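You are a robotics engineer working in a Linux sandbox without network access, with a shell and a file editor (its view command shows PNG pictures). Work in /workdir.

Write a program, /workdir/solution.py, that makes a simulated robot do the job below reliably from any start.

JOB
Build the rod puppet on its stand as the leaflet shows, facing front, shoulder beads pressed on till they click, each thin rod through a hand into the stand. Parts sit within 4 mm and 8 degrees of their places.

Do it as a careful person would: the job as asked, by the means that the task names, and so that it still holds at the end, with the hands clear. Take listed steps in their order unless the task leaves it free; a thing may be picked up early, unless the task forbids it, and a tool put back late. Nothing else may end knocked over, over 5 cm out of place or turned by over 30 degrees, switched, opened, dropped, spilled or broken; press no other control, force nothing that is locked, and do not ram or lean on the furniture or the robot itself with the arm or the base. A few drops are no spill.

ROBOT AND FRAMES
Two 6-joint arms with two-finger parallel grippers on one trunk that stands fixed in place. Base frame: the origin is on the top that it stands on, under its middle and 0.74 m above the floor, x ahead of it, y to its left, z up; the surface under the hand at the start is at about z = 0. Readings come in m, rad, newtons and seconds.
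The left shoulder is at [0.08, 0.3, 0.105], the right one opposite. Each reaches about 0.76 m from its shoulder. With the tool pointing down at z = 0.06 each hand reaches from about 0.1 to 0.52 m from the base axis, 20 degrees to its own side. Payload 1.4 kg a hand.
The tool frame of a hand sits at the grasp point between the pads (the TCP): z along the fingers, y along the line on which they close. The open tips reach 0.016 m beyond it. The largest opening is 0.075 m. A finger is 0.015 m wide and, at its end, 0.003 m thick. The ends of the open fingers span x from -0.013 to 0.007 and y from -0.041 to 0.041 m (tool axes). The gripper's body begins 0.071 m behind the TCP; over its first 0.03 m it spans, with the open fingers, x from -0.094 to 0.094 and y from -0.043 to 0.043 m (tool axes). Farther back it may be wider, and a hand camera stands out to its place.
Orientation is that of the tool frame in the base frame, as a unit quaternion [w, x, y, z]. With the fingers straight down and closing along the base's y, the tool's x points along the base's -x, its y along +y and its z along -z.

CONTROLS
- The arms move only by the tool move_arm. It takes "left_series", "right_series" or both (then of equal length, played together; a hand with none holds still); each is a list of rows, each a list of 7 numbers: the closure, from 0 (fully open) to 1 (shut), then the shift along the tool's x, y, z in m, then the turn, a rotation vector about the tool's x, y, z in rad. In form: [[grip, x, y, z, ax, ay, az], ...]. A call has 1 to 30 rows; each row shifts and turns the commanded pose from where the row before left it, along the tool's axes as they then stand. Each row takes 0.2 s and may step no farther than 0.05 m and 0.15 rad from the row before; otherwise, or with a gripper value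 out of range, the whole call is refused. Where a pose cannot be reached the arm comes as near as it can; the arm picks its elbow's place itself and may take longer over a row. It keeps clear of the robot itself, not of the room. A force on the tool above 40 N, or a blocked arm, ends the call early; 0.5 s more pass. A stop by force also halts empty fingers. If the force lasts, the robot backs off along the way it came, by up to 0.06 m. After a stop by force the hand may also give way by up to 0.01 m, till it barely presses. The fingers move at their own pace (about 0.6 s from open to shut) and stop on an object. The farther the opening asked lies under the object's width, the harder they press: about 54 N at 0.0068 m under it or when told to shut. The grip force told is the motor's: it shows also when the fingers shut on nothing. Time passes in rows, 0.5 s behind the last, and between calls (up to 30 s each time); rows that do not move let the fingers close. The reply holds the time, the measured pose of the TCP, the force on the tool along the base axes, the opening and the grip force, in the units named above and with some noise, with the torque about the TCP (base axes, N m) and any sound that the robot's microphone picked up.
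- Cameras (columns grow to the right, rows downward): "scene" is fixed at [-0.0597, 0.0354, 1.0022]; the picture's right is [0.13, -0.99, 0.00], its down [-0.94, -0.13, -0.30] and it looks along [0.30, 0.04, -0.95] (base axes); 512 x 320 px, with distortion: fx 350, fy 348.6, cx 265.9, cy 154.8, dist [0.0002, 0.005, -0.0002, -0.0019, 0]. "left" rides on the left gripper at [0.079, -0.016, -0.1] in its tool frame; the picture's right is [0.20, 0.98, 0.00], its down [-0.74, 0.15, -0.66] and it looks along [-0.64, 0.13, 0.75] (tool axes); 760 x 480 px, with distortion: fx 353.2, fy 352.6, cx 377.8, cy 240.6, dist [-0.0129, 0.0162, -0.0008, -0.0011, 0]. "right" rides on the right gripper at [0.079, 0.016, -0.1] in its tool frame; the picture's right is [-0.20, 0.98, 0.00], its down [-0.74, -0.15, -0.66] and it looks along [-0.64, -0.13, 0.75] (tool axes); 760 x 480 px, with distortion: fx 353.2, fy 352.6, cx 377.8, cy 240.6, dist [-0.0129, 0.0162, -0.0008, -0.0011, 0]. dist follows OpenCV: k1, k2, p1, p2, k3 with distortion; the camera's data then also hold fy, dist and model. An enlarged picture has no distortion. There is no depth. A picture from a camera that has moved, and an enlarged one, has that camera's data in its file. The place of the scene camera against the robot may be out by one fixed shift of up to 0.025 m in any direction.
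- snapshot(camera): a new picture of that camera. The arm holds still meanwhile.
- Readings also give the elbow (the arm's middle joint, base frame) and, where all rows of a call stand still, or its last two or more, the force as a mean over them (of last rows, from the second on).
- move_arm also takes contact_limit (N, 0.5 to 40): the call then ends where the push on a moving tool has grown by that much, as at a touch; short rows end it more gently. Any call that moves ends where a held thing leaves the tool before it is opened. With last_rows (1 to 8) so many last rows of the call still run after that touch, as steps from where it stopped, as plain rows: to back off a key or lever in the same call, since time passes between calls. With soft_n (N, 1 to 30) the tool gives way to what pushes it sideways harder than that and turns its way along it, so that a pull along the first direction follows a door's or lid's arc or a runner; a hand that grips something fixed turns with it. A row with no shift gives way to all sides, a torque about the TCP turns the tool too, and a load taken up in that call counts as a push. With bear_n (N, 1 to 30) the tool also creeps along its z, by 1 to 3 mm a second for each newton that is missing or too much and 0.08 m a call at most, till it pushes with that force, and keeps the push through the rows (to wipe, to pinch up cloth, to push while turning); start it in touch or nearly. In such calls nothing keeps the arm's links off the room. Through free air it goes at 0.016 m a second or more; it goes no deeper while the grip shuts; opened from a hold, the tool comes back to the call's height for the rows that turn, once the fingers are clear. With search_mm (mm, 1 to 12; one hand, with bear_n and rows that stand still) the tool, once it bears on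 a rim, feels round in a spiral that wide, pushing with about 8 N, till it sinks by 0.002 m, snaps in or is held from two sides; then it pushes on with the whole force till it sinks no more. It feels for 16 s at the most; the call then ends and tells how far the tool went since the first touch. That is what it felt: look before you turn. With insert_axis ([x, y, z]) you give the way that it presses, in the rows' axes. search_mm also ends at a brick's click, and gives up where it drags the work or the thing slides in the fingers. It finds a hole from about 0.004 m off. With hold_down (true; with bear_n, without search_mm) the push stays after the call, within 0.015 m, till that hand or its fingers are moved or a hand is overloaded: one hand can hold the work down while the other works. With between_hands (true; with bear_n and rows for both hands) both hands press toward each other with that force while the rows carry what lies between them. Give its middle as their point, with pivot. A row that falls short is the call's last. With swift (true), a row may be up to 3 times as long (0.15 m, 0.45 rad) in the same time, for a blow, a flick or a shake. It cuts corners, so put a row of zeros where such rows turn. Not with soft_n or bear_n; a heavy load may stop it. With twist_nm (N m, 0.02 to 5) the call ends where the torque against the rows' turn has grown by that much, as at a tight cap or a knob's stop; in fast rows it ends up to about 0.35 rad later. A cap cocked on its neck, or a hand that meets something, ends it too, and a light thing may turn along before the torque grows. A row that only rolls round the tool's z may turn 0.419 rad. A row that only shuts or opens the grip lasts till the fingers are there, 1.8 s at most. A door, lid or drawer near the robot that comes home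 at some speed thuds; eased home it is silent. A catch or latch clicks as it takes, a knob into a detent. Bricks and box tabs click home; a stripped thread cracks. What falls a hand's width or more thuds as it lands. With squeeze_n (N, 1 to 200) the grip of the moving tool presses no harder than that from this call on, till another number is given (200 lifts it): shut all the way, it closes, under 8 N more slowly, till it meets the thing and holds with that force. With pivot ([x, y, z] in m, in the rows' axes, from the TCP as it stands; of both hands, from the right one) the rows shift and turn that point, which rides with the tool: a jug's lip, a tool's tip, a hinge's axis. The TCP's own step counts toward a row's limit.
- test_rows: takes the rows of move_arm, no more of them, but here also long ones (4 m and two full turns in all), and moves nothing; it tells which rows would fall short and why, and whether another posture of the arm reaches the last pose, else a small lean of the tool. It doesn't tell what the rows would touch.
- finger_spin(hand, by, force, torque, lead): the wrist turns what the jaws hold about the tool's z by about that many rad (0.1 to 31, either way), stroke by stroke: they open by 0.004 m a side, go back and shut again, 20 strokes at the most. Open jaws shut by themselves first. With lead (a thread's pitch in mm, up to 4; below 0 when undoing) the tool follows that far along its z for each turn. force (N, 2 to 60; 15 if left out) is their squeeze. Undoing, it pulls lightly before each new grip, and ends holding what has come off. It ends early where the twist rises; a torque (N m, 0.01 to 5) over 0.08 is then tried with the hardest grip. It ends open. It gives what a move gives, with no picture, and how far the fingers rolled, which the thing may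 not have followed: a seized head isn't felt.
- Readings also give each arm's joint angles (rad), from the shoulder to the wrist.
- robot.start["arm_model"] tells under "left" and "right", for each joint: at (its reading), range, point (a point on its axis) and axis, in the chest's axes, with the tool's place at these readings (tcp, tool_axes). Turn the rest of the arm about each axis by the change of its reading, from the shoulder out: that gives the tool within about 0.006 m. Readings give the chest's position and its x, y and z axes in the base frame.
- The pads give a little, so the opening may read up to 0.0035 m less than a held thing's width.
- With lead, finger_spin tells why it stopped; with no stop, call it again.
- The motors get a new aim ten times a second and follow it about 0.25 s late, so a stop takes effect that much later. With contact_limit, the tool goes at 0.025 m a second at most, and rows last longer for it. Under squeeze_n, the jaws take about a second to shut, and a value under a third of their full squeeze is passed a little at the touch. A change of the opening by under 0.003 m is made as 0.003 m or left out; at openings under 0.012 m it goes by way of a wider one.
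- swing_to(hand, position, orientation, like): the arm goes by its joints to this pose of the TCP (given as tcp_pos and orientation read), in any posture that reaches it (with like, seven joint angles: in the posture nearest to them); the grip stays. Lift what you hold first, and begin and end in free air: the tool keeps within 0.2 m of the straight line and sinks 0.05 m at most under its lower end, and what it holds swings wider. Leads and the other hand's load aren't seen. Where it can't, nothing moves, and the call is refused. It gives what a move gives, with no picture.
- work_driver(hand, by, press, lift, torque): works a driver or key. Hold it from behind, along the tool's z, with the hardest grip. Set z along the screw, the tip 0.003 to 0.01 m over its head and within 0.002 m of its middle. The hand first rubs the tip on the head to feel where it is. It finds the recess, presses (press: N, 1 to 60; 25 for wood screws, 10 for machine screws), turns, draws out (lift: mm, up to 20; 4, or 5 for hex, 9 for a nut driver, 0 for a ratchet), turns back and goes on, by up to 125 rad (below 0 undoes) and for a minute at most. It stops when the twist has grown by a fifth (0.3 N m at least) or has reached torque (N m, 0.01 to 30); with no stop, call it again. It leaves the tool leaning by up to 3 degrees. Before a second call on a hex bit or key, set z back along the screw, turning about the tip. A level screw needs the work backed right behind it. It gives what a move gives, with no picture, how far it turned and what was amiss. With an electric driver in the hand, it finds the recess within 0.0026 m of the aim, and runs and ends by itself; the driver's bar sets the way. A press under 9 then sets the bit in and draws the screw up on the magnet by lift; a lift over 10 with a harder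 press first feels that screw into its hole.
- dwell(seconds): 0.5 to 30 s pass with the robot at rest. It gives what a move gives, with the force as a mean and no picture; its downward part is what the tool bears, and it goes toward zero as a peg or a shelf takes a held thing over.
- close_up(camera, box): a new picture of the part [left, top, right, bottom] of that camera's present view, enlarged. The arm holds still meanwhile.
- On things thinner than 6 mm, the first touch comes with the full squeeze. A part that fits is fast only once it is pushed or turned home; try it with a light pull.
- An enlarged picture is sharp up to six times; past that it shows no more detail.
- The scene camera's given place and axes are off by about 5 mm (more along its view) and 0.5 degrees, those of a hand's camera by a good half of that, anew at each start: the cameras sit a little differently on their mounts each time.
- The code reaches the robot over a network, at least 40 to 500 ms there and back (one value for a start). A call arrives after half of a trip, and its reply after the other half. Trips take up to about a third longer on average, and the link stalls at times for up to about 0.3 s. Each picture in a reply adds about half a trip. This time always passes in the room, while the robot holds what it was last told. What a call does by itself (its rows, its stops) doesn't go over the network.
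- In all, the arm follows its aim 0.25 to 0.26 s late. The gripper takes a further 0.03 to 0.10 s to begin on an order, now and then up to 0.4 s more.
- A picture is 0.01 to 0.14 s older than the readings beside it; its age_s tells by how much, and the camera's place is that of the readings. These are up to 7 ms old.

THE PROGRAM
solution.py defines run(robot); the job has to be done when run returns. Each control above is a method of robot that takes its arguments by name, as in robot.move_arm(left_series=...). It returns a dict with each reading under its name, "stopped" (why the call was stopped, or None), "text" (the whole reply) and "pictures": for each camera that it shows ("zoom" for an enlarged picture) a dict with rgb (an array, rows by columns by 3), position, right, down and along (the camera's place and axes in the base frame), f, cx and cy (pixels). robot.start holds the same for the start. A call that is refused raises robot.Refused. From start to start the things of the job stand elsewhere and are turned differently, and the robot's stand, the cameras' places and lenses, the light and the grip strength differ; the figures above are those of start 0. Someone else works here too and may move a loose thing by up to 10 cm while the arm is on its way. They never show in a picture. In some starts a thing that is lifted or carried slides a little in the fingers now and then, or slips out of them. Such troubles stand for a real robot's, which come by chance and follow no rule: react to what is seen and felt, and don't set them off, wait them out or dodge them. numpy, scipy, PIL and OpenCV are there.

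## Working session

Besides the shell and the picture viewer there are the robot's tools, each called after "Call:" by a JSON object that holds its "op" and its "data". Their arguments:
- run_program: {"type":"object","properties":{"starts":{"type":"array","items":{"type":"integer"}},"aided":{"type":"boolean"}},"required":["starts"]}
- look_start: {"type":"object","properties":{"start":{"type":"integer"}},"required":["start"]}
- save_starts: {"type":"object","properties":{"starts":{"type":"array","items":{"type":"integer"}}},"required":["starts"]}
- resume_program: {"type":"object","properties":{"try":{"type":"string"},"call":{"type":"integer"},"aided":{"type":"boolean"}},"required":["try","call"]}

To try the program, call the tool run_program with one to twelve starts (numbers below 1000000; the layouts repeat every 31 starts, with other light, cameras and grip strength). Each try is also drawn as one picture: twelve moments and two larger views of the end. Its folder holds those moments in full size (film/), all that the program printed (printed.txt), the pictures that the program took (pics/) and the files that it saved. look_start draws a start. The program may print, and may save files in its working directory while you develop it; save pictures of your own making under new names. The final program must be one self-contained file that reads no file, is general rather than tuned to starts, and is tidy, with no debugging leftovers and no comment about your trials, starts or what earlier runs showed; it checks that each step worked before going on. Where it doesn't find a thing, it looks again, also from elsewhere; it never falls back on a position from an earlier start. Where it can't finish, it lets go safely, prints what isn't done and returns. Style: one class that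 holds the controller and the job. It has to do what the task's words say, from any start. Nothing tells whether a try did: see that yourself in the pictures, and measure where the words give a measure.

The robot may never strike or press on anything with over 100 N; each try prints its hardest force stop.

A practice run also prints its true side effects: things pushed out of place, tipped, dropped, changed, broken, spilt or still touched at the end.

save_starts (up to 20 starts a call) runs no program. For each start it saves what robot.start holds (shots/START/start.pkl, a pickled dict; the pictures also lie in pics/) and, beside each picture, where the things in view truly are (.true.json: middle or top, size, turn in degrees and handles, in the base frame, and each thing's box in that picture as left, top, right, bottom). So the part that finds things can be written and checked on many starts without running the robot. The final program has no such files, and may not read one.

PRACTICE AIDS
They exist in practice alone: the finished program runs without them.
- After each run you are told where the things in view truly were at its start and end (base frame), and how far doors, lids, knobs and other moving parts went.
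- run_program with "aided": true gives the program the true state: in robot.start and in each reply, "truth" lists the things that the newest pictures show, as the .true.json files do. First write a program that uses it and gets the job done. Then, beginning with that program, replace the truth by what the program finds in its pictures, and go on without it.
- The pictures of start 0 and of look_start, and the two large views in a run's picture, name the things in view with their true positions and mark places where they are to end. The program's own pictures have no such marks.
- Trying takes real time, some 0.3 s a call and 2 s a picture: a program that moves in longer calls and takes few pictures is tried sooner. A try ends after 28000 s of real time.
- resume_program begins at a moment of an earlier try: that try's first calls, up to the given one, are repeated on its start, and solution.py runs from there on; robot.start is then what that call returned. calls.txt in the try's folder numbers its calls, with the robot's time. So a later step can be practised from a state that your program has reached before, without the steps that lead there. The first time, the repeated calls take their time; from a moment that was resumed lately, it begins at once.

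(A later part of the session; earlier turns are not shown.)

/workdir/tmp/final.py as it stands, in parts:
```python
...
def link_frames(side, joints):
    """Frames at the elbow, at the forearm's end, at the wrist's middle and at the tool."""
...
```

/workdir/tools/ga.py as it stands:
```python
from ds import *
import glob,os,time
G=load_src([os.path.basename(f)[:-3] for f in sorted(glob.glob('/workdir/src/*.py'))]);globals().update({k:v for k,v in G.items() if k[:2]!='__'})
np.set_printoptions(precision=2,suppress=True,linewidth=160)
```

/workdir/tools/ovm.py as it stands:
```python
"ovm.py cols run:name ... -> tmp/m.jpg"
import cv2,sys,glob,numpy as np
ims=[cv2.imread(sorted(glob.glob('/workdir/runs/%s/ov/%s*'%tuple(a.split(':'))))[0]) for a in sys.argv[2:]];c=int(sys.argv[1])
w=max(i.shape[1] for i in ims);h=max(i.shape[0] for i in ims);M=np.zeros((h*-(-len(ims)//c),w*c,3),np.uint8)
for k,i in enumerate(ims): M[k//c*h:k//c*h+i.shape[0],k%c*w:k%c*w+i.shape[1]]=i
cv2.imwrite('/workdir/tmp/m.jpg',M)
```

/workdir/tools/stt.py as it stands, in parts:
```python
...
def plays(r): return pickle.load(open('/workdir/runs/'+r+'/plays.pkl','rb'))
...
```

```bash
cd /workdir; cat tools/dev.py | cut -c1-220
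```

```text
"""dev harness: log.txt, fit overlays (ov/), state pickles per step (state_<step>.pkl) for resume (tmp/resume.txt = path of state)"""
import os
os.environ['OPENBLAS_NUM_THREADS']='1'
from dv import overlay
from ga import *
import traceback
from judge import judge
cv2.setNumThreads(1)
S=Record(calls=0,t=0,n=0,reply=None,steps=0,plays=[],truths=[])
def log(*a):
    with open('log.txt','a') as f: print('%4d %4.0f'%(S.calls,S.t),*a,file=f)
def v(x,p=1): return '('+' '.join('%.*f'%(p,a) for a in np.ravel(x))+')'
class Spy:
    def __init__(s,r): s.r=r;s.start=r.start;s.Refused=r.Refused
    def __getattr__(s,n):
        def call(**k):
            try: r=getattr(s.r,n)(**k)
            except s.Refused as e: log('REFUSED',n,str(e)[:200]);raise
            S.calls+=1;S.t=r.get('t',S.t)
            if 'left_opening' in r: S.reply=r
            if r.get('truth'): S.truths.append((S.calls,n,r['truth']))
            if r.get('stopped'): log('STOPPED',r['stopped'])
            for l in r['text'].split('\n'):
                if any(w in l.lower() for w in('heard','short','clear of')): log('TEXT',l[:200])
            return r
        return call
def wrap(name,before=None,after=None):
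    f=getattr(PuppetBuilder,name,None)
    if not f: return
    def g(b,*a,**k):
        if before: before(b,*a,**k)
        try: r=f(b,*a,**k)
        except Setback as e:
            if not hasattr(e,'seen'): e.seen=1;log('SETBACK',name,type(e).__name__,e)
            raise
        if after: after(r,b,*a,**k)
        return r
    setattr(PuppetBuilder,name,g)
def force(arm): return v(S.reply[arm.side+'_contact_force'],0)
def ov(b,tag,things,views):
    os.makedirs('ov',exist_ok=True);ims=[]
    for w in views:
        im=(255*(w.rgb/255)**.8).astype(np.uint8)
        for t,c in zip(things[::-1],((0,255,255),(255,0,255),(0,255,0))):
            for p in project(w,visible_edges(t,w,[o for o in b.around()+w.robot if o is not t]).points): cv2.circle(im,(int(p[0]*16),int(p[1]*16)),16,c,-1,cv2.LINE_AA,4)
        ims.append(im[:,120:640] if im.shape[1]>700 else im)
    if ims: mont('ov/%04d_%s.jpg'%(S.calls,tag),ims,len(ims))
_fit=G['fit']
def fit2(m,views,things):
    p=[t.pose for t in m];dd=[t.doubt for t in m];_fit(m,views,things)
    if S.steps and m:
        os.makedirs('fits',exist_ok=True)
        V=[Record(**{**vars(w),'order':0,'sighting':0,'rgb':cv2.imencode('.jpg',w.rgb[...,::-1],[cv2.IMWRITE_JPEG_QUALITY,97,cv2.IMWRITE_JPEG_SAMPLING_FACTOR,cv2.IMWRITE_JPEG_SAMPLING_FACTOR_444])[1]}) for w in views]
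        f='fits/%04d_%s.pkl'%(S.calls,m[-1].kind.replace(' ',''))
        if not os.path.exists(f): pickle.dump((m,V,things,list(zip(p,dd))),open(f,'wb'))
        log('  fit',''.join(w.camera[0] for w in views),*['%s s%d/%d d%s r%s'%(t.kind,100*t.support,t.shown,v(t.pose[:3,3]-q[:3,3]),v(np.degrees(Rotation.from_matrix(t.pose[:3,:3]@q[:3,:3].T).as_rotvec()))) for t,q in zi
G['fit']=fit2
def save(b,name):
    S.steps+=1
    r=b.robot;b.robot=None;f='state_%s.pkl'%name.replace(' ','_');pickle.dump((vars(b),S.calls),open(f+'2'*os.path.exists(f),'wb'));b.robot=r;log('=== STEP',name,'cpu %.0f'%time.process_time())
def pl(p,b,n): log('plan',n,p.arm.side,'tilt %d w%d cost %.1f at%s'%(np.degrees(np.arcsin(p.grip.tool[2,0])),p.grip.width,p.cost,v(p.start[:3,3],0)),'spot'+v(p.spot[:2,3],0) if getattr(p,'spot',None) is not None else '',
wrap('persist',lambda b,f,*a:f.__name__=='g' or save(b,f.__name__[0]+' '+(a or ['end'])[0]));wrap('forget',lambda b,t:log('FORGET',t.kind));wrap('plan',None,pl);wrap('plan_turn',None,pl)
wrap('find',None,lambda r,b,n,*a,**k:log('find',n,n in b.things,r and ('%.2f'%r.merit,v(r.pose[:3,3],0))))
wrap('explore',None,lambda r,b,V,h:log('explore',len(h),[(w.camera,getattr(w,'located',0)) for w in r]))
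wrap('carry',None,lambda r,b,arm,f,h,*a,**k:log('  carry %.1f'%h,v(upright(0,0,yaw_of(f))[:3,:3]@r),'F',force(arm),'op %.1f'%arm.opening))
wrap('pick',None,lambda r,b,p:log('picked op %.1f'%p.arm.opening,'off',v(apply(p.arm.grip@p.grip.tool,PAD)-PAD)))
wrap('measure',None,lambda r,b,arm,par,m,*a:log(' measured',v(arm.held.pose[:3,3]-r[:3,3]),'tilt',v(np.degrees(arm.held.pose[:2,2])),v(np.degrees(r[:2,2]))))
def hm(r,b,n):
    o=invert(b.seat_of(n))@b.things[n].pose
    log('home',n,'top',v(o[:2,2]*115),'h %.1f'%o[2,3],'' if STEPS[n].kind in ROUND else 'yaw %.1f'%np.degrees(yaw_of(o)),'| yaws',*['%.0f'%np.degrees(yaw_of(invert(b.things['stand'].pose)@b.things[k].pose)) for k in('tor
wrap('check_seat',None,hm);wrap('is_in',None,lambda r,*a:log('is_in',r));wrap('press',None,lambda r,*a:log('press',r))
def report(b,full=False):
    if not S.truths: return ''
    return judge(S.truths,full)
_al=G['align']
def al(view,*a):
    p=view.pose;_al(view,*a)
    if length((view.pose-p)[:3,3])>6: log('  align',view.camera,v((view.pose-p)[:3,3]))
G['align']=al
wrap('let_go',lambda b,*a:log('let go'))
_cm=G['chest_mark']
def cm(*a):
    r=_cm(*a);log('chest %.2f'%r);return r
G['chest_mark']=cm
_play=PuppetBuilder.play
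def play2(b,arm,P,*a,**k):
    q0,c0=arm.joints,arm.command
    try: return _play(b,arm,P,*a,**k)
    finally:
        r=S.reply;S.plays.append(dict(call=S.calls,side=arm.side,q0=q0,c0=c0,P=np.array(P),q=arm.joints,F=r[arm.side+'_contact_force'],T=r[arm.side+'_ft_torque'],raw=r[arm.side+'_joint angles'],by=[f.name for f in traceb
PuppetBuilder.play=play2
del run
def run(robot):
    r=Spy(robot)
    try:
        if robot.start.get('t',99)>1:
            w=open('/workdir/tmp/resume.txt').read().split();k=os.getcwd().split('start')[1].split('_')[0]
            d,S.calls=pickle.load(open('/workdir/runs/'+[x for x in w if x.split('/')[0].split('start')[1].split('_')[0]==k][0],'rb'))
            b=S.b=PuppetBuilder.__new__(PuppetBuilder);vars(b).update(d);b.robot=r
            for t in b.things.values(): t.shape=SHAPES[t.kind]
            for a in b.arms: a.daring=getattr(a,"daring",0);a.attempts=0;b.lifted=set()
            b.take_readings(r.dwell(seconds=0.5))
        else:
            b=S.b=PuppetBuilder(r)
            if not os.path.exists('/workdir/tmp/exp.py'): b.look_around()
        if os.path.exists('/workdir/tmp/exp.py'): exec(open('/workdir/tmp/exp.py').read(),{**globals(),'b':b});return
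        b.build();b.clear_hands();r.snapshot(camera='scene');print('done');log('END',report(b,True))
    except Exception as e:
        log('ERROR',[(f.name,f.lineno) for f in traceback.extract_tb(e.__traceback__) if f.filename=="src"],repr(e));print(b.built[-1:],repr(e))
    pickle.dump(S.plays,open('plays.pkl','wb'));pickle.dump(S.truths,open('truths.pkl','wb'))
```

```bash
cd /workdir; grep -n "" runs/028_start6/log.txt | sed -n '/ 601 1116  measured/,+50p' | cut -c1-200; python tools/ovm.py 1 028_start6:0592 028_start6:0601 028_start6:0618 028_start6:0626 028_start6:0633 028_start6:0638; ls runs/028_start6/ov | tail -30
```

```text
277: 601 1116  measured (-0.1 -0.2 6.8) tilt (-2.4 0.6) (0.2 -0.0)
278: 602 1119   carry 3.0 (-0.0 -1.3 3.1) F (-5 1 -4) op 12.5
279: 603 1120   carry 3.0 (0.0 -0.4 3.3) F (1 -1 1) op 12.5
280: 604 1122   carry -2.0 (0.4 -0.9 -0.9) F (2 -1 3) op 12.5
281: 605 1124   carry -4.4 (-0.0 -1.1 -2.8) F (-0 0 3) op 12.5
282: 606 1125   carry -6.3 (0.8 -0.8 -3.3) F (3 -3 2) op 12.5
283: 607 1127   carry -6.8 (0.5 -1.2 -4.3) F (-3 1 -1) op 12.5
284: 612 1133 STOPPED stopped in row 2 (left hand): the arm was blocked; the commanded pose is now the measured one
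285: 613 1134 press False
286: 618 1143   fit lrr torso s54/780 d(-0.4 -0.5 0.2) r(0.4 1.5 3.9)
287: 618 1143   fit lrr torso s64/661 d(-1.1 -0.5 -0.1) r(0.4 1.4 0.1) bead s67/146 d(-1.4 1.0 0.3) r(3.4 2.6 -0.1)
288: 618 1143   fit lrr torso s64/659 d(-1.0 -0.5 -0.1) r(0.5 1.4 0.2) bead s66/138 d(-1.6 1.5 -0.0) r(7.6 8.1 -0.4)
289: 618 1143  measured (-0.1 -0.0 -5.3) tilt (2.1 -1.8) (1.4 -0.4)
290: 623 1152 STOPPED stopped in row 2 (left hand): the arm was blocked; the commanded pose is now the measured one
291: 624 1154 press False
292: 626 1154   fit lr torso s55/520 d(-0.5 -0.2 -0.0) r(-0.1 0.8 -3.8)
293: 626 1154   fit lr torso s67/435 d(-1.1 -0.8 0.1) r(-0.1 1.0 -0.5) bead s70/114 d(1.1 1.7 0.2) r(1.7 1.1 -0.0)
294: 626 1154   fit lr torso s67/433 d(-1.1 -0.8 0.1) r(-0.0 0.9 -0.4) bead s60/108 d(0.5 1.9 -0.2) r(6.1 6.5 -0.4)
295: 626 1154  measured (0.6 0.0 -6.1) tilt (-0.6 1.3) (0.9 0.1)
296: 630 1161 STOPPED stopped in row 2 (left hand): the arm was blocked; the commanded pose is now the measured one
297: 631 1163 press False
298: 633 1165   fit l bead s75/65 d(-0.0 0.1 -0.0) r(2.8 2.0 -0.1)
299: 638 1170   align right (4.9 -5.2 -1.0)
300: 638 1170   fit slr torso s20/673 d(-0.6 1.9 0.2) r(-1.0 -0.3 7.2)
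301: 638 1170   fit slr torso s23/544 d(-1.2 1.3 -0.4) r(0.9 0.2 -2.3) bead s36/137 d(3.8 0.6 1.8) r(1.8 -0.1 0.2)
302: 638 1170   fit slr torso s24/543 d(-1.3 1.4 -0.4) r(1.0 0.1 -2.1) bead s30/170 d(7.1 -4.9 2.4) r(-0.0 -0.6 0.1)
303: 638 1170   fit slr torso s24/555 d(-1.4 1.4 -0.2) r(0.8 0.2 -2.4) bead s26/210 d(9.5 -8.1 2.6) r(-3.0 -1.6 -0.0)
304: 638 1170  measured (10.0 -10.7 41.6) tilt (-5.5 4.9) (0.2 -0.9)
305: 639 1176   carry 8.0 (11.1 -12.4 41.4) F (-3 1 4) op 12.5
306: 642 1176   fit slr torso s17/623 d(0.0 0.8 -0.0) r(-0.6 0.7 25.6)
307: 642 1176   fit slr torso s23/576 d(-2.2 2.0 -0.1) r(0.7 0.5 -2.6) bead s39/178 d(1.7 -5.5 -1.0) r(1.8 0.1 0.1)
308: 642 1176   fit slr torso s22/567 d(-2.0 1.9 -0.1) r(0.6 0.5 -2.3) bead s44/185 d(2.5 -6.2 -1.0) r(4.9 2.0 0.2)
309: 642 1176   fit slr torso s22/570 d(-2.0 1.9 -0.0) r(0.5 0.6 -2.2) bead s42/180 d(3.0 -6.7 -0.7) r(-0.8 -0.4 -0.0)
310: 642 1176  measured (13.3 -20.1 40.0) tilt (-5.5 3.8) (0.5 -0.7)
311: 643 1182   carry 8.0 (12.8 -14.2 40.5) F (-0 -1 8) op 12.5
312: 646 1182   align right (5.4 -5.8 -4.0)
313: 646 1182   fit slr torso s17/655 d(-0.1 0.6 -0.1) r(0.1 0.2 15.2)
314: 646 1182   align scene (-3.2 -11.6 -1.0)
315: 646 1182   fit slr torso s32/511 d(0.4 1.8 -0.3) r(0.9 0.2 -1.6) bead s51/153 d(3.4 -3.3 -0.4) r(2.6 0.2 0.2)
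316: 646 1182   fit slr torso s32/513 d(0.3 1.6 -0.2) r(0.8 0.2 -1.6) bead s51/156 d(3.3 -3.0 -1.0) r(4.9 1.3 0.3)
317: 646 1182  measured (15.1 -19.2 39.7) tilt (-5.8 2.6) (0.2 -0.9)
318: 647 1188   carry 8.0 (13.7 -13.1 40.3) F (0 -2 8) op 12.5
319: 650 1188   align right (8.6 -9.2 -2.8)
320: 650 1188   fit slr torso s18/683 d(-0.4 -1.3 -0.3) r(1.5 -0.1 -6.2)
321: 650 1188   fit slr torso s23/568 d(-0.6 1.2 -0.0) r(0.1 -0.1 -2.2) bead s50/146 d(1.5 -2.4 0.0) r(2.6 0.2 0.2)
322: 650 1188   fit slr torso s23/567 d(-0.4 1.0 0.0) r(0.1 -0.1 -2.1) bead s50/149 d(1.3 -2.0 0.0) r(6.7 2.8 0.3)
323: 650 1188  measured (14.9 -17.6 40.1) tilt (-6.0 3.1) (-0.1 -0.1)
324: 651 1194   carry 8.0 (10.4 -7.6 40.6) F (2 -1 9) op 12.5
325: 654 1194   fit slr torso s17/681 d(-0.9 1.1 0.1) r(0.7 -0.2 -19.3)
326: 654 1194   align left (-11.3 -8.3 0.7)
327: 654 1194   fit slr torso s28/544 d(0.2 1.0 -0.5) r(0.9 -0.8 -1.9) bead s21/112 d(-6.9 -0.1 6.1) r(0.6 0.3 0.0)
0728_bead.jpg
0733_bead.jpg
0733_torso.jpg
0734_bead.jpg
0738_bead.jpg
0738_torso.jpg
0741_bead.jpg
0741_torso.jpg
0744_bead.jpg
0744_torso.jpg
0756_bead.jpg
0756_torso.jpg
0760_bead.jpg
0760_torso.jpg
0770_bead.jpg
0770_torso.jpg
0774_bead.jpg
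0774_torso.jpg
0776_bead.jpg
0780_bead.jpg
0780_torso.jpg
0781_bead.jpg
0785_bead.jpg
0785_torso.jpg
0788_bead.jpg
0788_torso.jpg
0804_bead.jpg
0804_torso.jpg
0811_bead.jpg
0811_torso.jpg
```

View /workdir/tmp/m.jpg

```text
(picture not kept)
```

```bash
cd /workdir; mv tmp/exp.py tmp/exp_drops.py; grep -l "press False" runs/0{2[3-8]}*/log.txt; grep -c "press True" runs/02[3-8]*/log.txt | awk -F: '{s+=$2} END{print s}'; grep "STOPPED" runs/02[3-8]*/log.txt | cut -c1-170; cat tools/stt.py; cat src/f_arm.py
```

```text
104
runs/023_start24/log.txt: 467  756 STOPPED stopped in row 2 (right hand): the arm was blocked (hand on something outside); the commanded pose is now the measured one
runs/023_start24/log.txt: 477  769 STOPPED stopped in row 2 (right hand): the arm was blocked (hand on something outside); the commanded pose is now the measured one
runs/024_start4/log.txt: 147  296 STOPPED stopped in row 8 (left hand): the held thing left the tool; the commanded pose is now the measured one
runs/026_start51/log.txt: 548 1014 STOPPED stopped in row 5 (left hand): the held thing left the tool; the commanded pose is now the measured one
runs/026_start57/log.txt: 587  963 STOPPED stopped in row 6 (left hand): the held thing left the tool; the commanded pose is now the measured one
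runs/027_start63/log.txt: 572 1231 STOPPED stopped in row 9 (right hand): the held thing left the tool; the commanded pose is now the measured one
runs/027_start68/log.txt: 441  795 STOPPED stopped in row 2 (right hand): the arm was blocked (hand on something outside); the commanded pose is now the measured one
runs/027_start68/log.txt: 452  814 STOPPED stopped in row 2 (right hand): the arm was blocked (hand on something outside); the commanded pose is now the measured one
runs/027_start68/log.txt: 460  824 STOPPED stopped in row 2 (right hand): the arm was blocked (hand on something outside); the commanded pose is now the measured one
runs/027_start87/log.txt: 113  258 STOPPED stopped in row 5 (right hand): the held thing left the tool; the commanded pose is now the measured one
runs/028_start6/log.txt: 612 1133 STOPPED stopped in row 2 (left hand): the arm was blocked; the commanded pose is now the measured one
runs/028_start6/log.txt: 623 1152 STOPPED stopped in row 2 (left hand): the arm was blocked; the commanded pose is now the measured one
runs/028_start6/log.txt: 630 1161 STOPPED stopped in row 2 (left hand): the arm was blocked; the commanded pose is now the measured one
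from ga import *
def state(f):
    d,_=pickle.load(open('/workdir/runs/'+f+'.pkl','rb'));b=PuppetBuilder.__new__(PuppetBuilder);vars(b).update(d)
    for t in b.things.values(): t.shape=SHAPES[t.kind]
    for a in b.arms: a.daring=getattr(a,"daring",0);a.attempts=0;b.lifted=set()
    b.last_seen={};fixup(b);return b
def fixup(b):
    l,r=(a.turret.pose[:3,3] for a in b.arms);P=pose(swing((0,1,0),l-r),(l+r)/2)@shift((-60,0,0))
    n=len(getattr(b,'body',[0]));b.body=[Record(shape=f,pose=P) for f in(MAST,PLATES)];b.room=b.body+b.room[n:]
def tilt(T): return np.degrees(np.arcsin(T[2,0]))
def plays(r): return pickle.load(open('/workdir/runs/'+r+'/plays.pkl','rb'))
np.set_printoptions(precision=2,suppress=True,linewidth=170)
# ---------------------------------------------------------------- the arms

# Joints, as counted here: azimuth, shoulder, elbow, wrist pitch, wrist yaw, roll.
SIDES = {"left": 1, "right": -1}
JOINT_LOW = np.array([-2.5, -1.53, 0.45, -1.53, -1.53, -2.05])
JOINT_HIGH = np.array([2.5, 2.05, 3.0, 1.53, 1.53, 2.05])
UPPER_ARM, FOREARM, FOREARM_BEND, WRIST = 264.0, 252.24, 0.24017, 74.3
WRIST_TO_TOOL = np.array([44.0, 0.0, 166.0])
STIFFNESS = np.array([80, 80, 80, 10, 10, 10]) * 1e3
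FRICTION = np.array([2.8, 8.5, 0.2, 10.2, 9.0, 6.8]) * 1e-3
LOAD_FRICTION = np.array([0, 1.33, 2.5, 6.0, 8.0, 0]) * 1e-3
SAG = np.array([0, 0.5, 0.65, 1.0, 11.0, 0]) * 1e-3
STOPPING_ERROR = np.array([1.4, 1.8, 2.4, 3.0, 2.2, 2.2]) * 1e-3
WIDEST = 75.0
FINGERTIP = np.array([6.5, 1.5, 16.0])
PAD = np.array([1.0, 0.0, 9.0])
# Sections through a finger: z, least x, thickness. Its edge on the camera's side is at x = 7.5.
FINGER = np.array([(16, -6, 3.4), (-10, -28, 7.2), (-17, -35, 8.5), (-41, -62, 18), (-56, -95, 24), (-68, -95, 24)])


def arm_base(side):
    return np.array([60.0, 300.0 * SIDES[side], 105.0])


def joint_turn(angles, axis, then=(0, 0, 0)):
    """Poses that turn by the angles about x, y or z and then step along the turned axes."""
    frames = np.tile(np.eye(4), (*np.shape(angles), 1, 1))
    i, j = (axis + 1) % 3, (axis + 2) % 3
    frames[..., i, i] = frames[..., j, j] = np.cos(angles)
    frames[..., j, i], frames[..., i, j] = np.sin(angles), -np.sin(angles)
    frames[..., :3, 3] = frames[..., :3, :3] @ np.asarray(then, float)
    return frames


def link_frames(side, joints):
    """Frames at the elbow, at the forearm's end, at the wrist's middle and at the tool."""
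    q = np.moveaxis(joints, -1, 0)
    elbow = shift(arm_base(side)) @ joint_turn(q[0], 2, (20, 0, 0)) @ joint_turn(q[1], 1, UPPER_ARM * UP)
    forearm = elbow @ joint_turn(q[2] - FOREARM_BEND, 1, FOREARM * UP)
    wrist = forearm @ joint_turn(q[3] + FOREARM_BEND, 1, WRIST * UP)
    return elbow, forearm, wrist, wrist @ joint_turn(-q[4], 0) @ joint_turn(q[5], 2, WRIST_TO_TOOL)


def solve_joints(side, tools):
    """The joint angles for tool poses; not a number where they are out of reach."""
    wrist = tools[..., :3, 3] - tools[..., :3, :3] @ WRIST_TO_TOOL - arm_base(side)
    azimuth = np.arctan2(wrist[..., 1], wrist[..., 0])
    turn = joint_turn(-azimuth, 2) @ tools
    slant = np.arctan2(turn[..., 0, 2], turn[..., 2, 2]) % (2 * np.pi)
    out, up = length(wrist[..., :2]) - 20 - WRIST * np.sin(slant), wrist[..., 2] - WRIST * np.cos(slant)
    with np.errstate(invalid="ignore"):
        bend = np.arccos((out ** 2 + up ** 2 - UPPER_ARM ** 2 - FOREARM ** 2) / (2 * UPPER_ARM * FOREARM))
    shoulder = np.arctan2(out, up) - np.arctan2(FOREARM * np.sin(bend), UPPER_ARM + FOREARM * np.cos(bend))
    return np.stack([azimuth, shoulder, bend + FOREARM_BEND, slant - shoulder - bend - FOREARM_BEND,
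                     np.arcsin(np.clip(turn[..., 1, 2], -1, 1)), np.arctan2(turn[..., 1, 0], turn[..., 1, 1])], -1)


def joint_room(joints):
    """How far the tightest joint is from its limit."""
    return np.nan_to_num(np.minimum(joints - JOINT_LOW, JOINT_HIGH - joints), nan=-1).min(-1)


def tool_at(arm, joints):
    """Where the tool truly is, on the table's map, when the joints read so."""
    return arm.footing @ link_frames(arm.side, joints + arm.offsets)[3]


def joints_for(arm, tools):
    return solve_joints(arm.side, invert(arm.footing) @ tools) - arm.offsets


def point_slopes(arm, joints, point):
    """How a point of the tool shifts and turns, along the map's axes, as each joint turns: a column to a joint."""
    frames = tool_at(arm, joints + 1e-5 * np.eye(7, 6)) @ shift(point)
    turns = Rotation.from_matrix(frames[:6, :3, :3] @ frames[6, :3, :3].T).as_rotvec()
    return np.c_[frames[:6, :3, 3] - frames[6, :3, 3], turns].T / 1e-5


def joint_lags(arm, joints):
    """How far each joint's command must lead it: in the mean, and more than that in the direction of its motion."""
    frames = link_frames(arm.side, joints + 1e-5 * np.eye(7, 6))
    energy = 2 * frames[0][:, 2, 3] + frames[1][:, 2, 3] + 1.3 * (frames[3] @ [-40, 0, -120, 1])[:, 2]
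    load = (energy[6] - energy[:6]) * 1e3
    return arm.bias - SAG * load, FRICTION + LOAD_FRICTION * np.abs(load)


def sparing_change(arm, change, point):
    """A change of the joints that does much the same for a point of the tool, but leaves some of them stuck."""
    slopes = point_slopes(arm, arm.joints + change, point) * np.c_[[1, 1, 0.5, 60, 60, 40]]
    sets = np.array(list(itertools.product([0, 1], repeat=6)))
    options = np.linalg.pinv(slopes * sets[:, None]) @ slopes @ change
    errors = length((options - change) @ slopes.T) ** 2 + sets @ (length(slopes.T) * STOPPING_ERROR) ** 2
    return options[errors.argmin()]


def calibrate(arm):
    """Fits an arm's footing, joint offsets and camera mount to its located views. Gives the weighted errors."""
    spread = np.r_[15, 15, 4, np.full(3, 0.02), np.full(6, 0.05), np.full(3, arm.mount_spread), np.full(3, 0.006)]
    joints, unseen, weights = (np.array(column) for column in zip(*(
        (s.joints, invert(s.pose), np.linalg.cholesky(np.linalg.inv(s.doubt + doubt_of(0.4, 0.12))).T) for s in arm.sightings)))

    def errors(values):
        arm.calibration, actual, foot = values, values * spread, shift(arm_base(arm.side) * [1, 1, 0])
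        arm.footing = foot @ from_step(actual[:6]) @ invert(foot)
        arm.offsets, arm.mount = actual[6:12], arm.given_mount @ from_step(actual[12:])
        gaps = unseen @ tool_at(arm, joints) @ arm.mount
        gaps = np.c_[gaps[:, :3, 3], Rotation.from_matrix(gaps[:, :3, :3]).as_rotvec()]
        return np.r_[(weights @ gaps[..., None]).ravel(), values]

    return errors(least_squares(errors, arm.calibration, loss="soft_l1", f_scale=2, ftol=1e-4).x)


def find_fingertips(views, mount, opening):
    """The camera's mount, shifted so that the open fingers' tips lie where its views show them, or None."""
    view = Record(**{**vars(views[0]), "pose": mount})
    tips = np.array([(FINGERTIP + [0, opening / 2, 0]) * [1, side, 1] for side in (-1, 1)])
    found = []
    for tip in tips:
        ahead = unit(project(view, tip) - project(view, tip - 10 * UP))
        steps = np.arange(-40, 40, 0.25)
        grid = project(view, tip) + steps[:, None, None] * ahead + steps[:, None] * ahead[::-1] * [1, -1]
        redness = np.percentile([sample(v.rgb, grid).astype(float) @ [1, 0, -1] for v in views], 75, axis=0)
        blobs = ndimage.label(redness < (np.percentile(redness[:40], 8) + np.median(redness[-100:])) / 2)[0]
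        rows, columns = np.nonzero(blobs == 1 + np.bincount(blobs[0], minlength=2)[1:].argmax())
        if not len(rows):
            return None
        found.append(grid[rows.max(), int(round(columns[rows > rows.max() - 10].mean()))])

    def errors(offset):
        view.pose = shift(offset) @ mount
        return (project(view, tips) - found).ravel()

    result = least_squares(errors, np.zeros(3))
    return shift(result.x) @ mount if np.abs(result.fun).max() < 2.5 and length(result.x) < 14 else Nonegrep: runs/0{2[3-8]}*/log.txt: No such file or directory
```

```bash
cd /workdir; grep -c "press False" runs/02[3-8]*/log.txt | grep -v ":0"; grep -n "by=\[" tools/dev.py | cut -c1-400; cat > tmp/pr.py <<'E'
import sys;sys.path.insert(0,'/workdir/tools')
from stt import *
import glob
for r in sorted(glob.glob('/workdir/runs/02[3-8]*')):
    r=os.path.basename(r)
    try: P=plays(r)
    except Exception: continue
    grp=[];last=None
    for p in P:
        if 'press' in p['by']:
            if last is None or p['call']!=last+1: grp.append([])
            grp[-1].append(p);last=p['call']
    for g in grp:
        p=g[-2];d=p['P'][-1]-p['q'];T=link_frames(p['side'],p['q'])[3]
        print(r,g[0]['call'],p['side'][0],'n',len(g)-1,'tilt %.0f'%np.degrees(np.arccos(-T[2,2])),'dq',np.round(d*1000).astype(int),'F',np.round(p['F']).astype(int),'Fz', [round(x['F'][2]) for x in g[:-1]])
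E
OPENBLAS_NUM_THREADS=1 python tmp/pr.py
```

```text
runs/023_start24/log.txt:1
runs/027_start68/log.txt:2
runs/028_start6/log.txt:9
90:        r=S.reply;S.plays.append(dict(call=S.calls,side=arm.side,q0=q0,c0=c0,P=np.array(P),q=arm.joints,F=r[arm.side+'_contact_force'],T=r[arm.side+'_ft_torque'],raw=r[arm.side+'_joint angles'],by=[f.name for f in traceback.extract_stack() if f.filename=='src'],held=arm.held and arm.held.kind,text=r['text'],other=b.other(arm).joints))
023_start17 485 l n 4 tilt 30 dq [-2 65 55 89 -2 -5] F [ 2  0 15] Fz [8, 8, 11, 15]
023_start17 530 r n 4 tilt 34 dq [ 13  81  61 123   2  15] F [ 2  0 16] Fz [3, 9, 13, 16]
023_start18 415 r n 5 tilt 31 dq [ -2  81  78 205 -32   3] F [ 1  2 17] Fz [6, 8, 12, 13, 17]
023_start18 461 r n 5 tilt 30 dq [  7  72  74 115  21  15] F [ 0 -1 17] Fz [5, 7, 13, 13, 17]
023_start19 452 r n 5 tilt 27 dq [ -2  62  66 131 -62  -6] F [-1  1 15] Fz [7, 6, 8, 12, 15]
023_start19 500 r n 4 tilt 32 dq [ 5 39 62 88 45 11] F [ 2 -1 15] Fz [6, 8, 10, 15]
023_start20 412 l n 4 tilt 28 dq [ -8  52  61  76  11 -13] F [ 2  0 16] Fz [7, 11, 12, 16]
023_start20 458 r n 4 tilt 26 dq [ 3 70 64 79 22  8] F [-2 -3 14] Fz [6, 6, 15, 14]
023_start21 435 r n 4 tilt 27 dq [-4 50 60 86 -1 -2] F [-1  1 14] Fz [8, 9, 13, 14]
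023_start21 480 r n 4 tilt 27 dq [  8  53  65 138  45   7] F [ 4 -1 15] Fz [6, 9, 13, 15]
023_start24 463 r n 5 tilt 44 dq [ -2 114  90 305 -65   2] F [0 0 4] Fz [4, 11, 12, 16, 4]
023_start24 473 r n 5 tilt 43 dq [ -3 118  80 307 -56   5] F [0 1 3] Fz [4, 6, 8, 15, 3]
023_start24 552 r n 4 tilt 28 dq [ 8 76 58 69 16  2] F [ 0  0 14] Fz [8, 10, 14, 14]
023_start25 437 r n 4 tilt 28 dq [ -7  46  65 128 -53  -3] F [ 2  3 15] Fz [6, 10, 12, 15]
023_start25 480 r n 4 tilt 28 dq [ 7 45 63 83 -1 13] F [ 1 -1 14] Fz [7, 10, 12, 14]
023_start26 398 l n 5 tilt 27 dq [-8 72 70 92 13 -9] F [ 1  2 19] Fz [8, 10, 13, 13, 19]
023_start26 442 r n 4 tilt 31 dq [ 1 79 58 79 15  6] F [ 2  1 17] Fz [8, 11, 14, 17]
024_start1 493 r n 5 tilt 25 dq [ -4  62  69 135 -38  -5] F [ 1  2 17] Fz [6, 7, 12, 14, 17]
024_start1 539 r n 5 tilt 25 dq [ 5 57 70 73 17  6] F [ 1 -1 19] Fz [8, 10, 12, 14, 19]
024_start16 491 r n 4 tilt 41 dq [-12  63  64 131  53  -5] F [-1  4 16] Fz [6, 8, 12, 16]
024_start16 535 r n 4 tilt 33 dq [ 10  60  59  91 -35  10] F [ 2 -1 14] Fz [8, 10, 10, 14]
024_start23 499 r n 5 tilt 31 dq [ -8  41  67 111 -10 -10] F [ 0  2 17] Fz [2, 7, 12, 15, 17]
024_start23 555 r n 5 tilt 25 dq [  9  48  72 132  29  12] F [ 3 -1 15] Fz [6, 8, 13, 15, 15]
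024_start5 482 r n 4 tilt 39 dq [-18  62  62 109  78 -15] F [ 0  5 16] Fz [7, 10, 12, 16]
024_start5 533 r n 4 tilt 33 dq [  6  61  62  93 -28   7] F [ 3  1 17] Fz [8, 10, 13, 17]
025_start1 508 r n 5 tilt 26 dq [ -2  61  75 139 -44  -2] F [ 2  2 17] Fz [7, 6, 10, 14, 17]
025_start1 553 r n 8 tilt 24 dq [  5  85  99 103  95  15] F [ 0 -2 24] Fz [7, 9, 11, 13, 16, 21, 21, 24]
025_start16 449 r n 4 tilt 40 dq [-11  66  61 133  48 -12] F [-1  2 14] Fz [8, 10, 13, 14]
025_start16 492 r n 4 tilt 35 dq [ 13  61  59 103 -42  15] F [ 4  0 15] Fz [7, 10, 10, 15]
025_start17 453 l n 4 tilt 29 dq [ -4  66  55 100 -32 -11] F [ 2 -1 15] Fz [5, 8, 10, 15]
025_start17 501 r n 4 tilt 33 dq [ 11  77  73 114  10  10] F [ 2  0 16] Fz [7, 11, 14, 16]
025_start19 451 r n 5 tilt 27 dq [ -6  61  68 133 -56  -4] F [ 1  2 15] Fz [6, 7, 9, 13, 15]
025_start19 505 r n 4 tilt 30 dq [ 7 44 55 73 -9 10] F [ 0 -1 13] Fz [7, 8, 13, 13]
025_start2 680 r n 5 tilt 22 dq [-10  64  73 118 -46  -8] F [ 0  3 17] Fz [7, 9, 14, 16, 17]
025_start2 725 r n 4 tilt 28 dq [ 5 43 65 81 -7 12] F [ 1 -2 15] Fz [7, 9, 14, 15]
025_start23 534 r n 4 tilt 31 dq [ -3  37  54  87 -10  -3] F [ 0  1 14] Fz [2, 6, 12, 14]
025_start23 581 r n 5 tilt 26 dq [  7  47  73 143  30   9] F [ 4  0 18] Fz [6, 8, 13, 15, 18]
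025_start24 454 r n 5 tilt 35 dq [ -6 104  80 239 -51  -1] F [ 1  3 16] Fz [10, 11, 12, 13, 16]
025_start24 497 r n 4 tilt 29 dq [10 77 60 83 17  6] F [ 1 -1 15] Fz [9, 10, 14, 15]
025_start4 446 r n 5 tilt 32 dq [ -3  84  79 203 -29  -7] F [ 0  1 15] Fz [8, 10, 11, 14, 15]
025_start4 493 r n 4 tilt 30 dq [   4   52   50    5 -163   11] F [ 0 -1 14] Fz [8, 9, 12, 14]
026_start146 409 r n 5 tilt 30 dq [ -1  79  82 200 -31  -3] F [ 1  3 16] Fz [5, 6, 13, 14, 16]
026_start146 485 r n 4 tilt 29 dq [-2 60 56 80 17  5] F [ 1 -1 14] Fz [2, 9, 11, 14]
026_start43 421 l n 5 tilt 25 dq [ -2  71  57  60 -11  -1] F [-1  3 16] Fz [4, 6, 8, 14, 16]
026_start43 466 r n 9 tilt 30 dq [ 14 180 133 275  48  22] F [ 2 -2 32] Fz [1, 6, 8, 13, 17, 21, 22, 28, 32]
026_start47 450 r n 5 tilt 40 dq [-13  73  80 136  87 -15] F [ 0  3 17] Fz [7, 10, 13, 12, 17]
026_start47 496 r n 5 tilt 33 dq [  4  75  72 107 -40  14] F [ 1 -1 17] Fz [6, 7, 10, 14, 17]
026_start48 442 l n 4 tilt 31 dq [-4 58 63 79  9 -9] F [ 4  0 14] Fz [8, 10, 11, 14]
026_start48 486 r n 4 tilt 34 dq [  4  82  61 125  10  10] F [ 1  0 16] Fz [8, 10, 13, 16]
026_start49 385 r n 5 tilt 31 dq [ -5  80  79 207 -23  -5] F [ 0  2 16] Fz [7, 9, 13, 14, 16]
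026_start49 433 r n 5 tilt 24 dq [ 7 73 64 58 12  8] F [ 0 -2 17] Fz [8, 10, 9, 13, 17]
026_start51 416 r n 4 tilt 33 dq [-11  73  79 187 -31   2] F [ 0  5 15] Fz [9, 10, 13, 15]
026_start51 458 r n 4 tilt 38 dq [   1   74   49   38 -169   -2] F [ 1  0 16] Fz [4, 5, 10, 16]
026_start52 392 r n 4 tilt 38 dq [-11  50  70 134  53  -6] F [-1  3 17] Fz [7, 10, 13, 17]
026_start52 439 r n 4 tilt 38 dq [  7  46  71 127 -45  15] F [ 3 -2 16] Fz [7, 9, 13, 16]
026_start54 447 r n 5 tilt 36 dq [ -7  37  69 122  35  -9] F [-2  3 17] Fz [4, 9, 11, 15, 17]
026_start54 494 r n 5 tilt 26 dq [  7  45  71 116  55   8] F [ 3 -1 16] Fz [5, 6, 11, 15, 16]
026_start57 417 l n 4 tilt 27 dq [-13  55  62  78   1 -14] F [ 2  1 13] Fz [7, 9, 12, 13]
026_start57 461 r n 5 tilt 31 dq [  9 101  67 114  14   9] F [ 1  0 20] Fz [8, 12, 14, 14, 20]
026_start73 489 l n 7 tilt 25 dq [-13  94  97 148   5 -15] F [ 2  3 23] Fz [6, 8, 12, 14, 19, 20, 23]
026_start73 561 r n 4 tilt 34 dq [  5  84  56 125  20  11] F [ 1  0 15] Fz [3, 7, 12, 15]
026_start76 428 r n 4 tilt 34 dq [ -3  71  78 187 -28   3] F [ 2  4 15] Fz [8, 7, 13, 15]
026_start76 475 r n 4 tilt 27 dq [ 4 64 64 79 12  3] F [ 2  0 15] Fz [8, 10, 13, 15]
027_start62 387 r n 4 tilt 35 dq [ -5  73  76 195 -20   5] F [ 1  2 14] Fz [8, 10, 11, 14]
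027_start62 435 r n 5 tilt 28 dq [  6  91  69 112  14   9] F [-1 -2 18] Fz [2, 4, 10, 13, 18]
027_start63 392 r n 5 tilt 25 dq [ -3  64  68 137 -42  -5] F [ 1  1 16] Fz [7, 9, 13, 13, 16]
027_start63 445 r n 4 tilt 31 dq [ 4 48 57 90 -2  6] F [ 1 -2 15] Fz [8, 8, 13, 15]
027_start64 462 r n 5 tilt 31 dq [ -5  65  78 175 -74  -3] F [ 2  3 17] Fz [4, 6, 11, 15, 17]
027_start64 531 r n 5 tilt 28 dq [  4  53  75 108   0   8] F [ 1 -2 17] Fz [7, 10, 13, 13, 17]
027_start66 387 r n 5 tilt 31 dq [ -3  81  73 202 -38  -5] F [ 3  3 19] Fz [8, 9, 12, 14, 19]
027_start66 438 r n 4 tilt 31 dq [   1   52   52    2 -170    8] F [ 1 -2 14] Fz [6, 10, 13, 14]
027_start67 417 r n 4 tilt 39 dq [-12  57  66 101  77 -14] F [-1  2 14] Fz [7, 9, 13, 14]
027_start67 462 r n 4 tilt 38 dq [ 13  63  72 181  -1  21] F [ 3 -1 16] Fz [8, 10, 13, 16]
027_start68 436 r n 6 tilt 42 dq [ -7 139 114 337 -74   0] F [0 0 3] Fz [4, 10, 13, 16, 21, 3]
027_start68 448 r n 5 tilt 43 dq [ -7 117  87 303 -55   3] F [0 0 4] Fz [9, 12, 14, 18, 4]
027_start68 456 r n 5 tilt 42 dq [-11 114  91 291 -49   0] F [1 0 4] Fz [0, 4, 8, 14, 4]
027_start68 499 r n 4 tilt 34 dq [  6  79  64 125  20  10] F [ 0 -2 15] Fz [8, 10, 10, 15]
027_start69 418 r n 4 tilt 35 dq [  2  77  70 207 -20   3] F [ 1  2 14] Fz [5, 11, 13, 14]
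027_start69 458 r n 5 tilt 28 dq [  6  94  69 112   7   6] F [ 0 -2 18] Fz [3, 6, 10, 13, 18]
027_start70 436 l n 4 tilt 33 dq [-10  70  60 132   1 -12] F [ 2  2 14] Fz [4, 10, 11, 14]
027_start70 481 r n 4 tilt 30 dq [  9  78  67 109  14  11] F [ 2 -1 14] Fz [8, 8, 11, 14]
027_start85 465 r n 5 tilt 31 dq [-12  40  67 109  -1 -13] F [-1  3 17] Fz [3, 7, 9, 13, 17]
027_start85 522 r n 5 tilt 25 dq [  5  47  74 137  27   8] F [ 3  0 15] Fz [7, 8, 12, 12, 15]
027_start87 451 r n 4 tilt 23 dq [ -6  47  62  97 -46  -5] F [ 3  3 15] Fz [7, 9, 11, 15]
027_start87 494 r n 4 tilt 34 dq [  7  45  67 118  -7   9] F [ 2 -2 15] Fz [6, 10, 12, 15]
027_start96 434 l n 4 tilt 38 dq [-12  62  67 160  22  -9] F [ 3  2 15] Fz [3, 7, 12, 15]
027_start96 488 l n 5 tilt 29 dq [  5  78  79 151 -12   8] F [ 1 -2 16] Fz [3, 11, 9, 14, 16]
028_start0 456 r n 5 tilt 34 dq [ -3  93  84 248 -34   1] F [ 1  4 18] Fz [4, 9, 11, 14, 18]
028_start0 502 r n 4 tilt 28 dq [ 3 66 62 77 12  7] F [ 1 -1 16] Fz [8, 10, 13, 16]
028_start1 504 r n 5 tilt 25 dq [ -4  62  72 142 -44  -2] F [ 2  1 16] Fz [7, 8, 11, 13, 16]
028_start1 551 r n 5 tilt 25 dq [10 61 63 72 12 14] F [ 2 -3 18] Fz [4, 6, 12, 14, 18]
028_start10 453 r n 5 tilt 29 dq [ -3  83  80 202 -21  -5] F [ 1  3 17] Fz [3, 5, 9, 14, 17]
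028_start10 545 r n 5 tilt 27 dq [  9  74  73 106  19  13] F [-1 -2 16] Fz [6, 11, 14, 15, 16]
028_start11 524 r n 4 tilt 35 dq [  0  82  69 201 -26   5] F [ 3  3 16] Fz [8, 8, 9, 16]
028_start11 601 r n 4 tilt 35 dq [  6  77  64 125  20   4] F [ 1  0 16] Fz [7, 11, 12, 16]
028_start2 529 r n 5 tilt 24 dq [ -2  65  72 127 -55  -1] F [ 2  3 17] Fz [1, 5, 12, 14, 17]
028_start2 569 r n 4 tilt 29 dq [  8  49  59  78 -10  10] F [ 1 -3 13] Fz [7, 8, 13, 13]
028_start3 441 l n 4 tilt 26 dq [ -4  59  65  99 -32 -13] F [ 1  0 16] Fz [6, 9, 9, 16]
028_start3 884 l n 5 tilt 26 dq [  5  81  81 188  26  -3] F [ 3 -4 18] Fz [6, 10, 13, 15, 18]
028_start4 505 r n 4 tilt 31 dq [ -6  57  70 158 -25  -3] F [ 2  4 15] Fz [7, 7, 11, 15]
028_start4 550 r n 5 tilt 25 dq [ 8 73 63 66  7  8] F [-1 -3 16] Fz [2, 5, 8, 14, 16]
028_start5 473 r n 4 tilt 38 dq [-13  63  65 137  58  -8] F [-2  3 14] Fz [3, 8, 13, 14]
028_start5 517 r n 5 tilt 39 dq [  9  79  84 182 -36   6] F [ 2 -1 18] Fz [3, 8, 13, 14, 18]
028_start6 608 l n 5 tilt 58 dq [ -4  95 103 331 -12  -7] F [1 0 2] Fz [2, 8, 10, 14, 2]
028_start6 619 l n 5 tilt 60 dq [ -6  90 102 348 -13 -10] F [1 1 3] Fz [8, 11, 14, 17, 3]
028_start6 627 l n 4 tilt 59 dq [-12  78  68 291  -5  -7] F [0 2 2] Fz [2, 8, 11, 2]
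028_start6 670 l n 2 tilt 53 dq [-1 13 11 21 18 -6] F [1 0 2] Fz [2, 2]
028_start6 699 l n 2 tilt 62 dq [ -1   9  23  -2  22 -14] F [1 0 2] Fz [2, 2]
028_start6 720 l n 2 tilt 60 dq [ 0 14 16  4 24 -8] F [-1  0  3] Fz [1, 3]
028_start6 750 l n 1 tilt 58 dq [-3 14 11 17 -1 -2] F [1 0 1] Fz [1]
028_start6 767 l n 1 tilt 57 dq [-1 11 11 21 -8 -1] F [0 0 2] Fz [2]
028_start6 794 l n 2 tilt 53 dq [ -5  21   6  21 -23  -7] F [1 2 2] Fz [0, 2]
028_start7 508 r n 4 tilt 34 dq [  0  77  70 198 -22   3] F [ 3  3 16] Fz [8, 11, 12, 16]
028_start7 556 r n 4 tilt 28 dq [ 7 70 60 83  3  5] F [ 1 -1 16] Fz [8, 10, 13, 16]
028_start9 469 r n 4 tilt 26 dq [-12  54  62  90   1  -9] F [-1  2 16] Fz [2, 7, 11, 16]
028_start9 515 r n 4 tilt 26 dq [  7  52  67 138  50   4] F [ 4 -1 16] Fz [7, 9, 12, 16]
```

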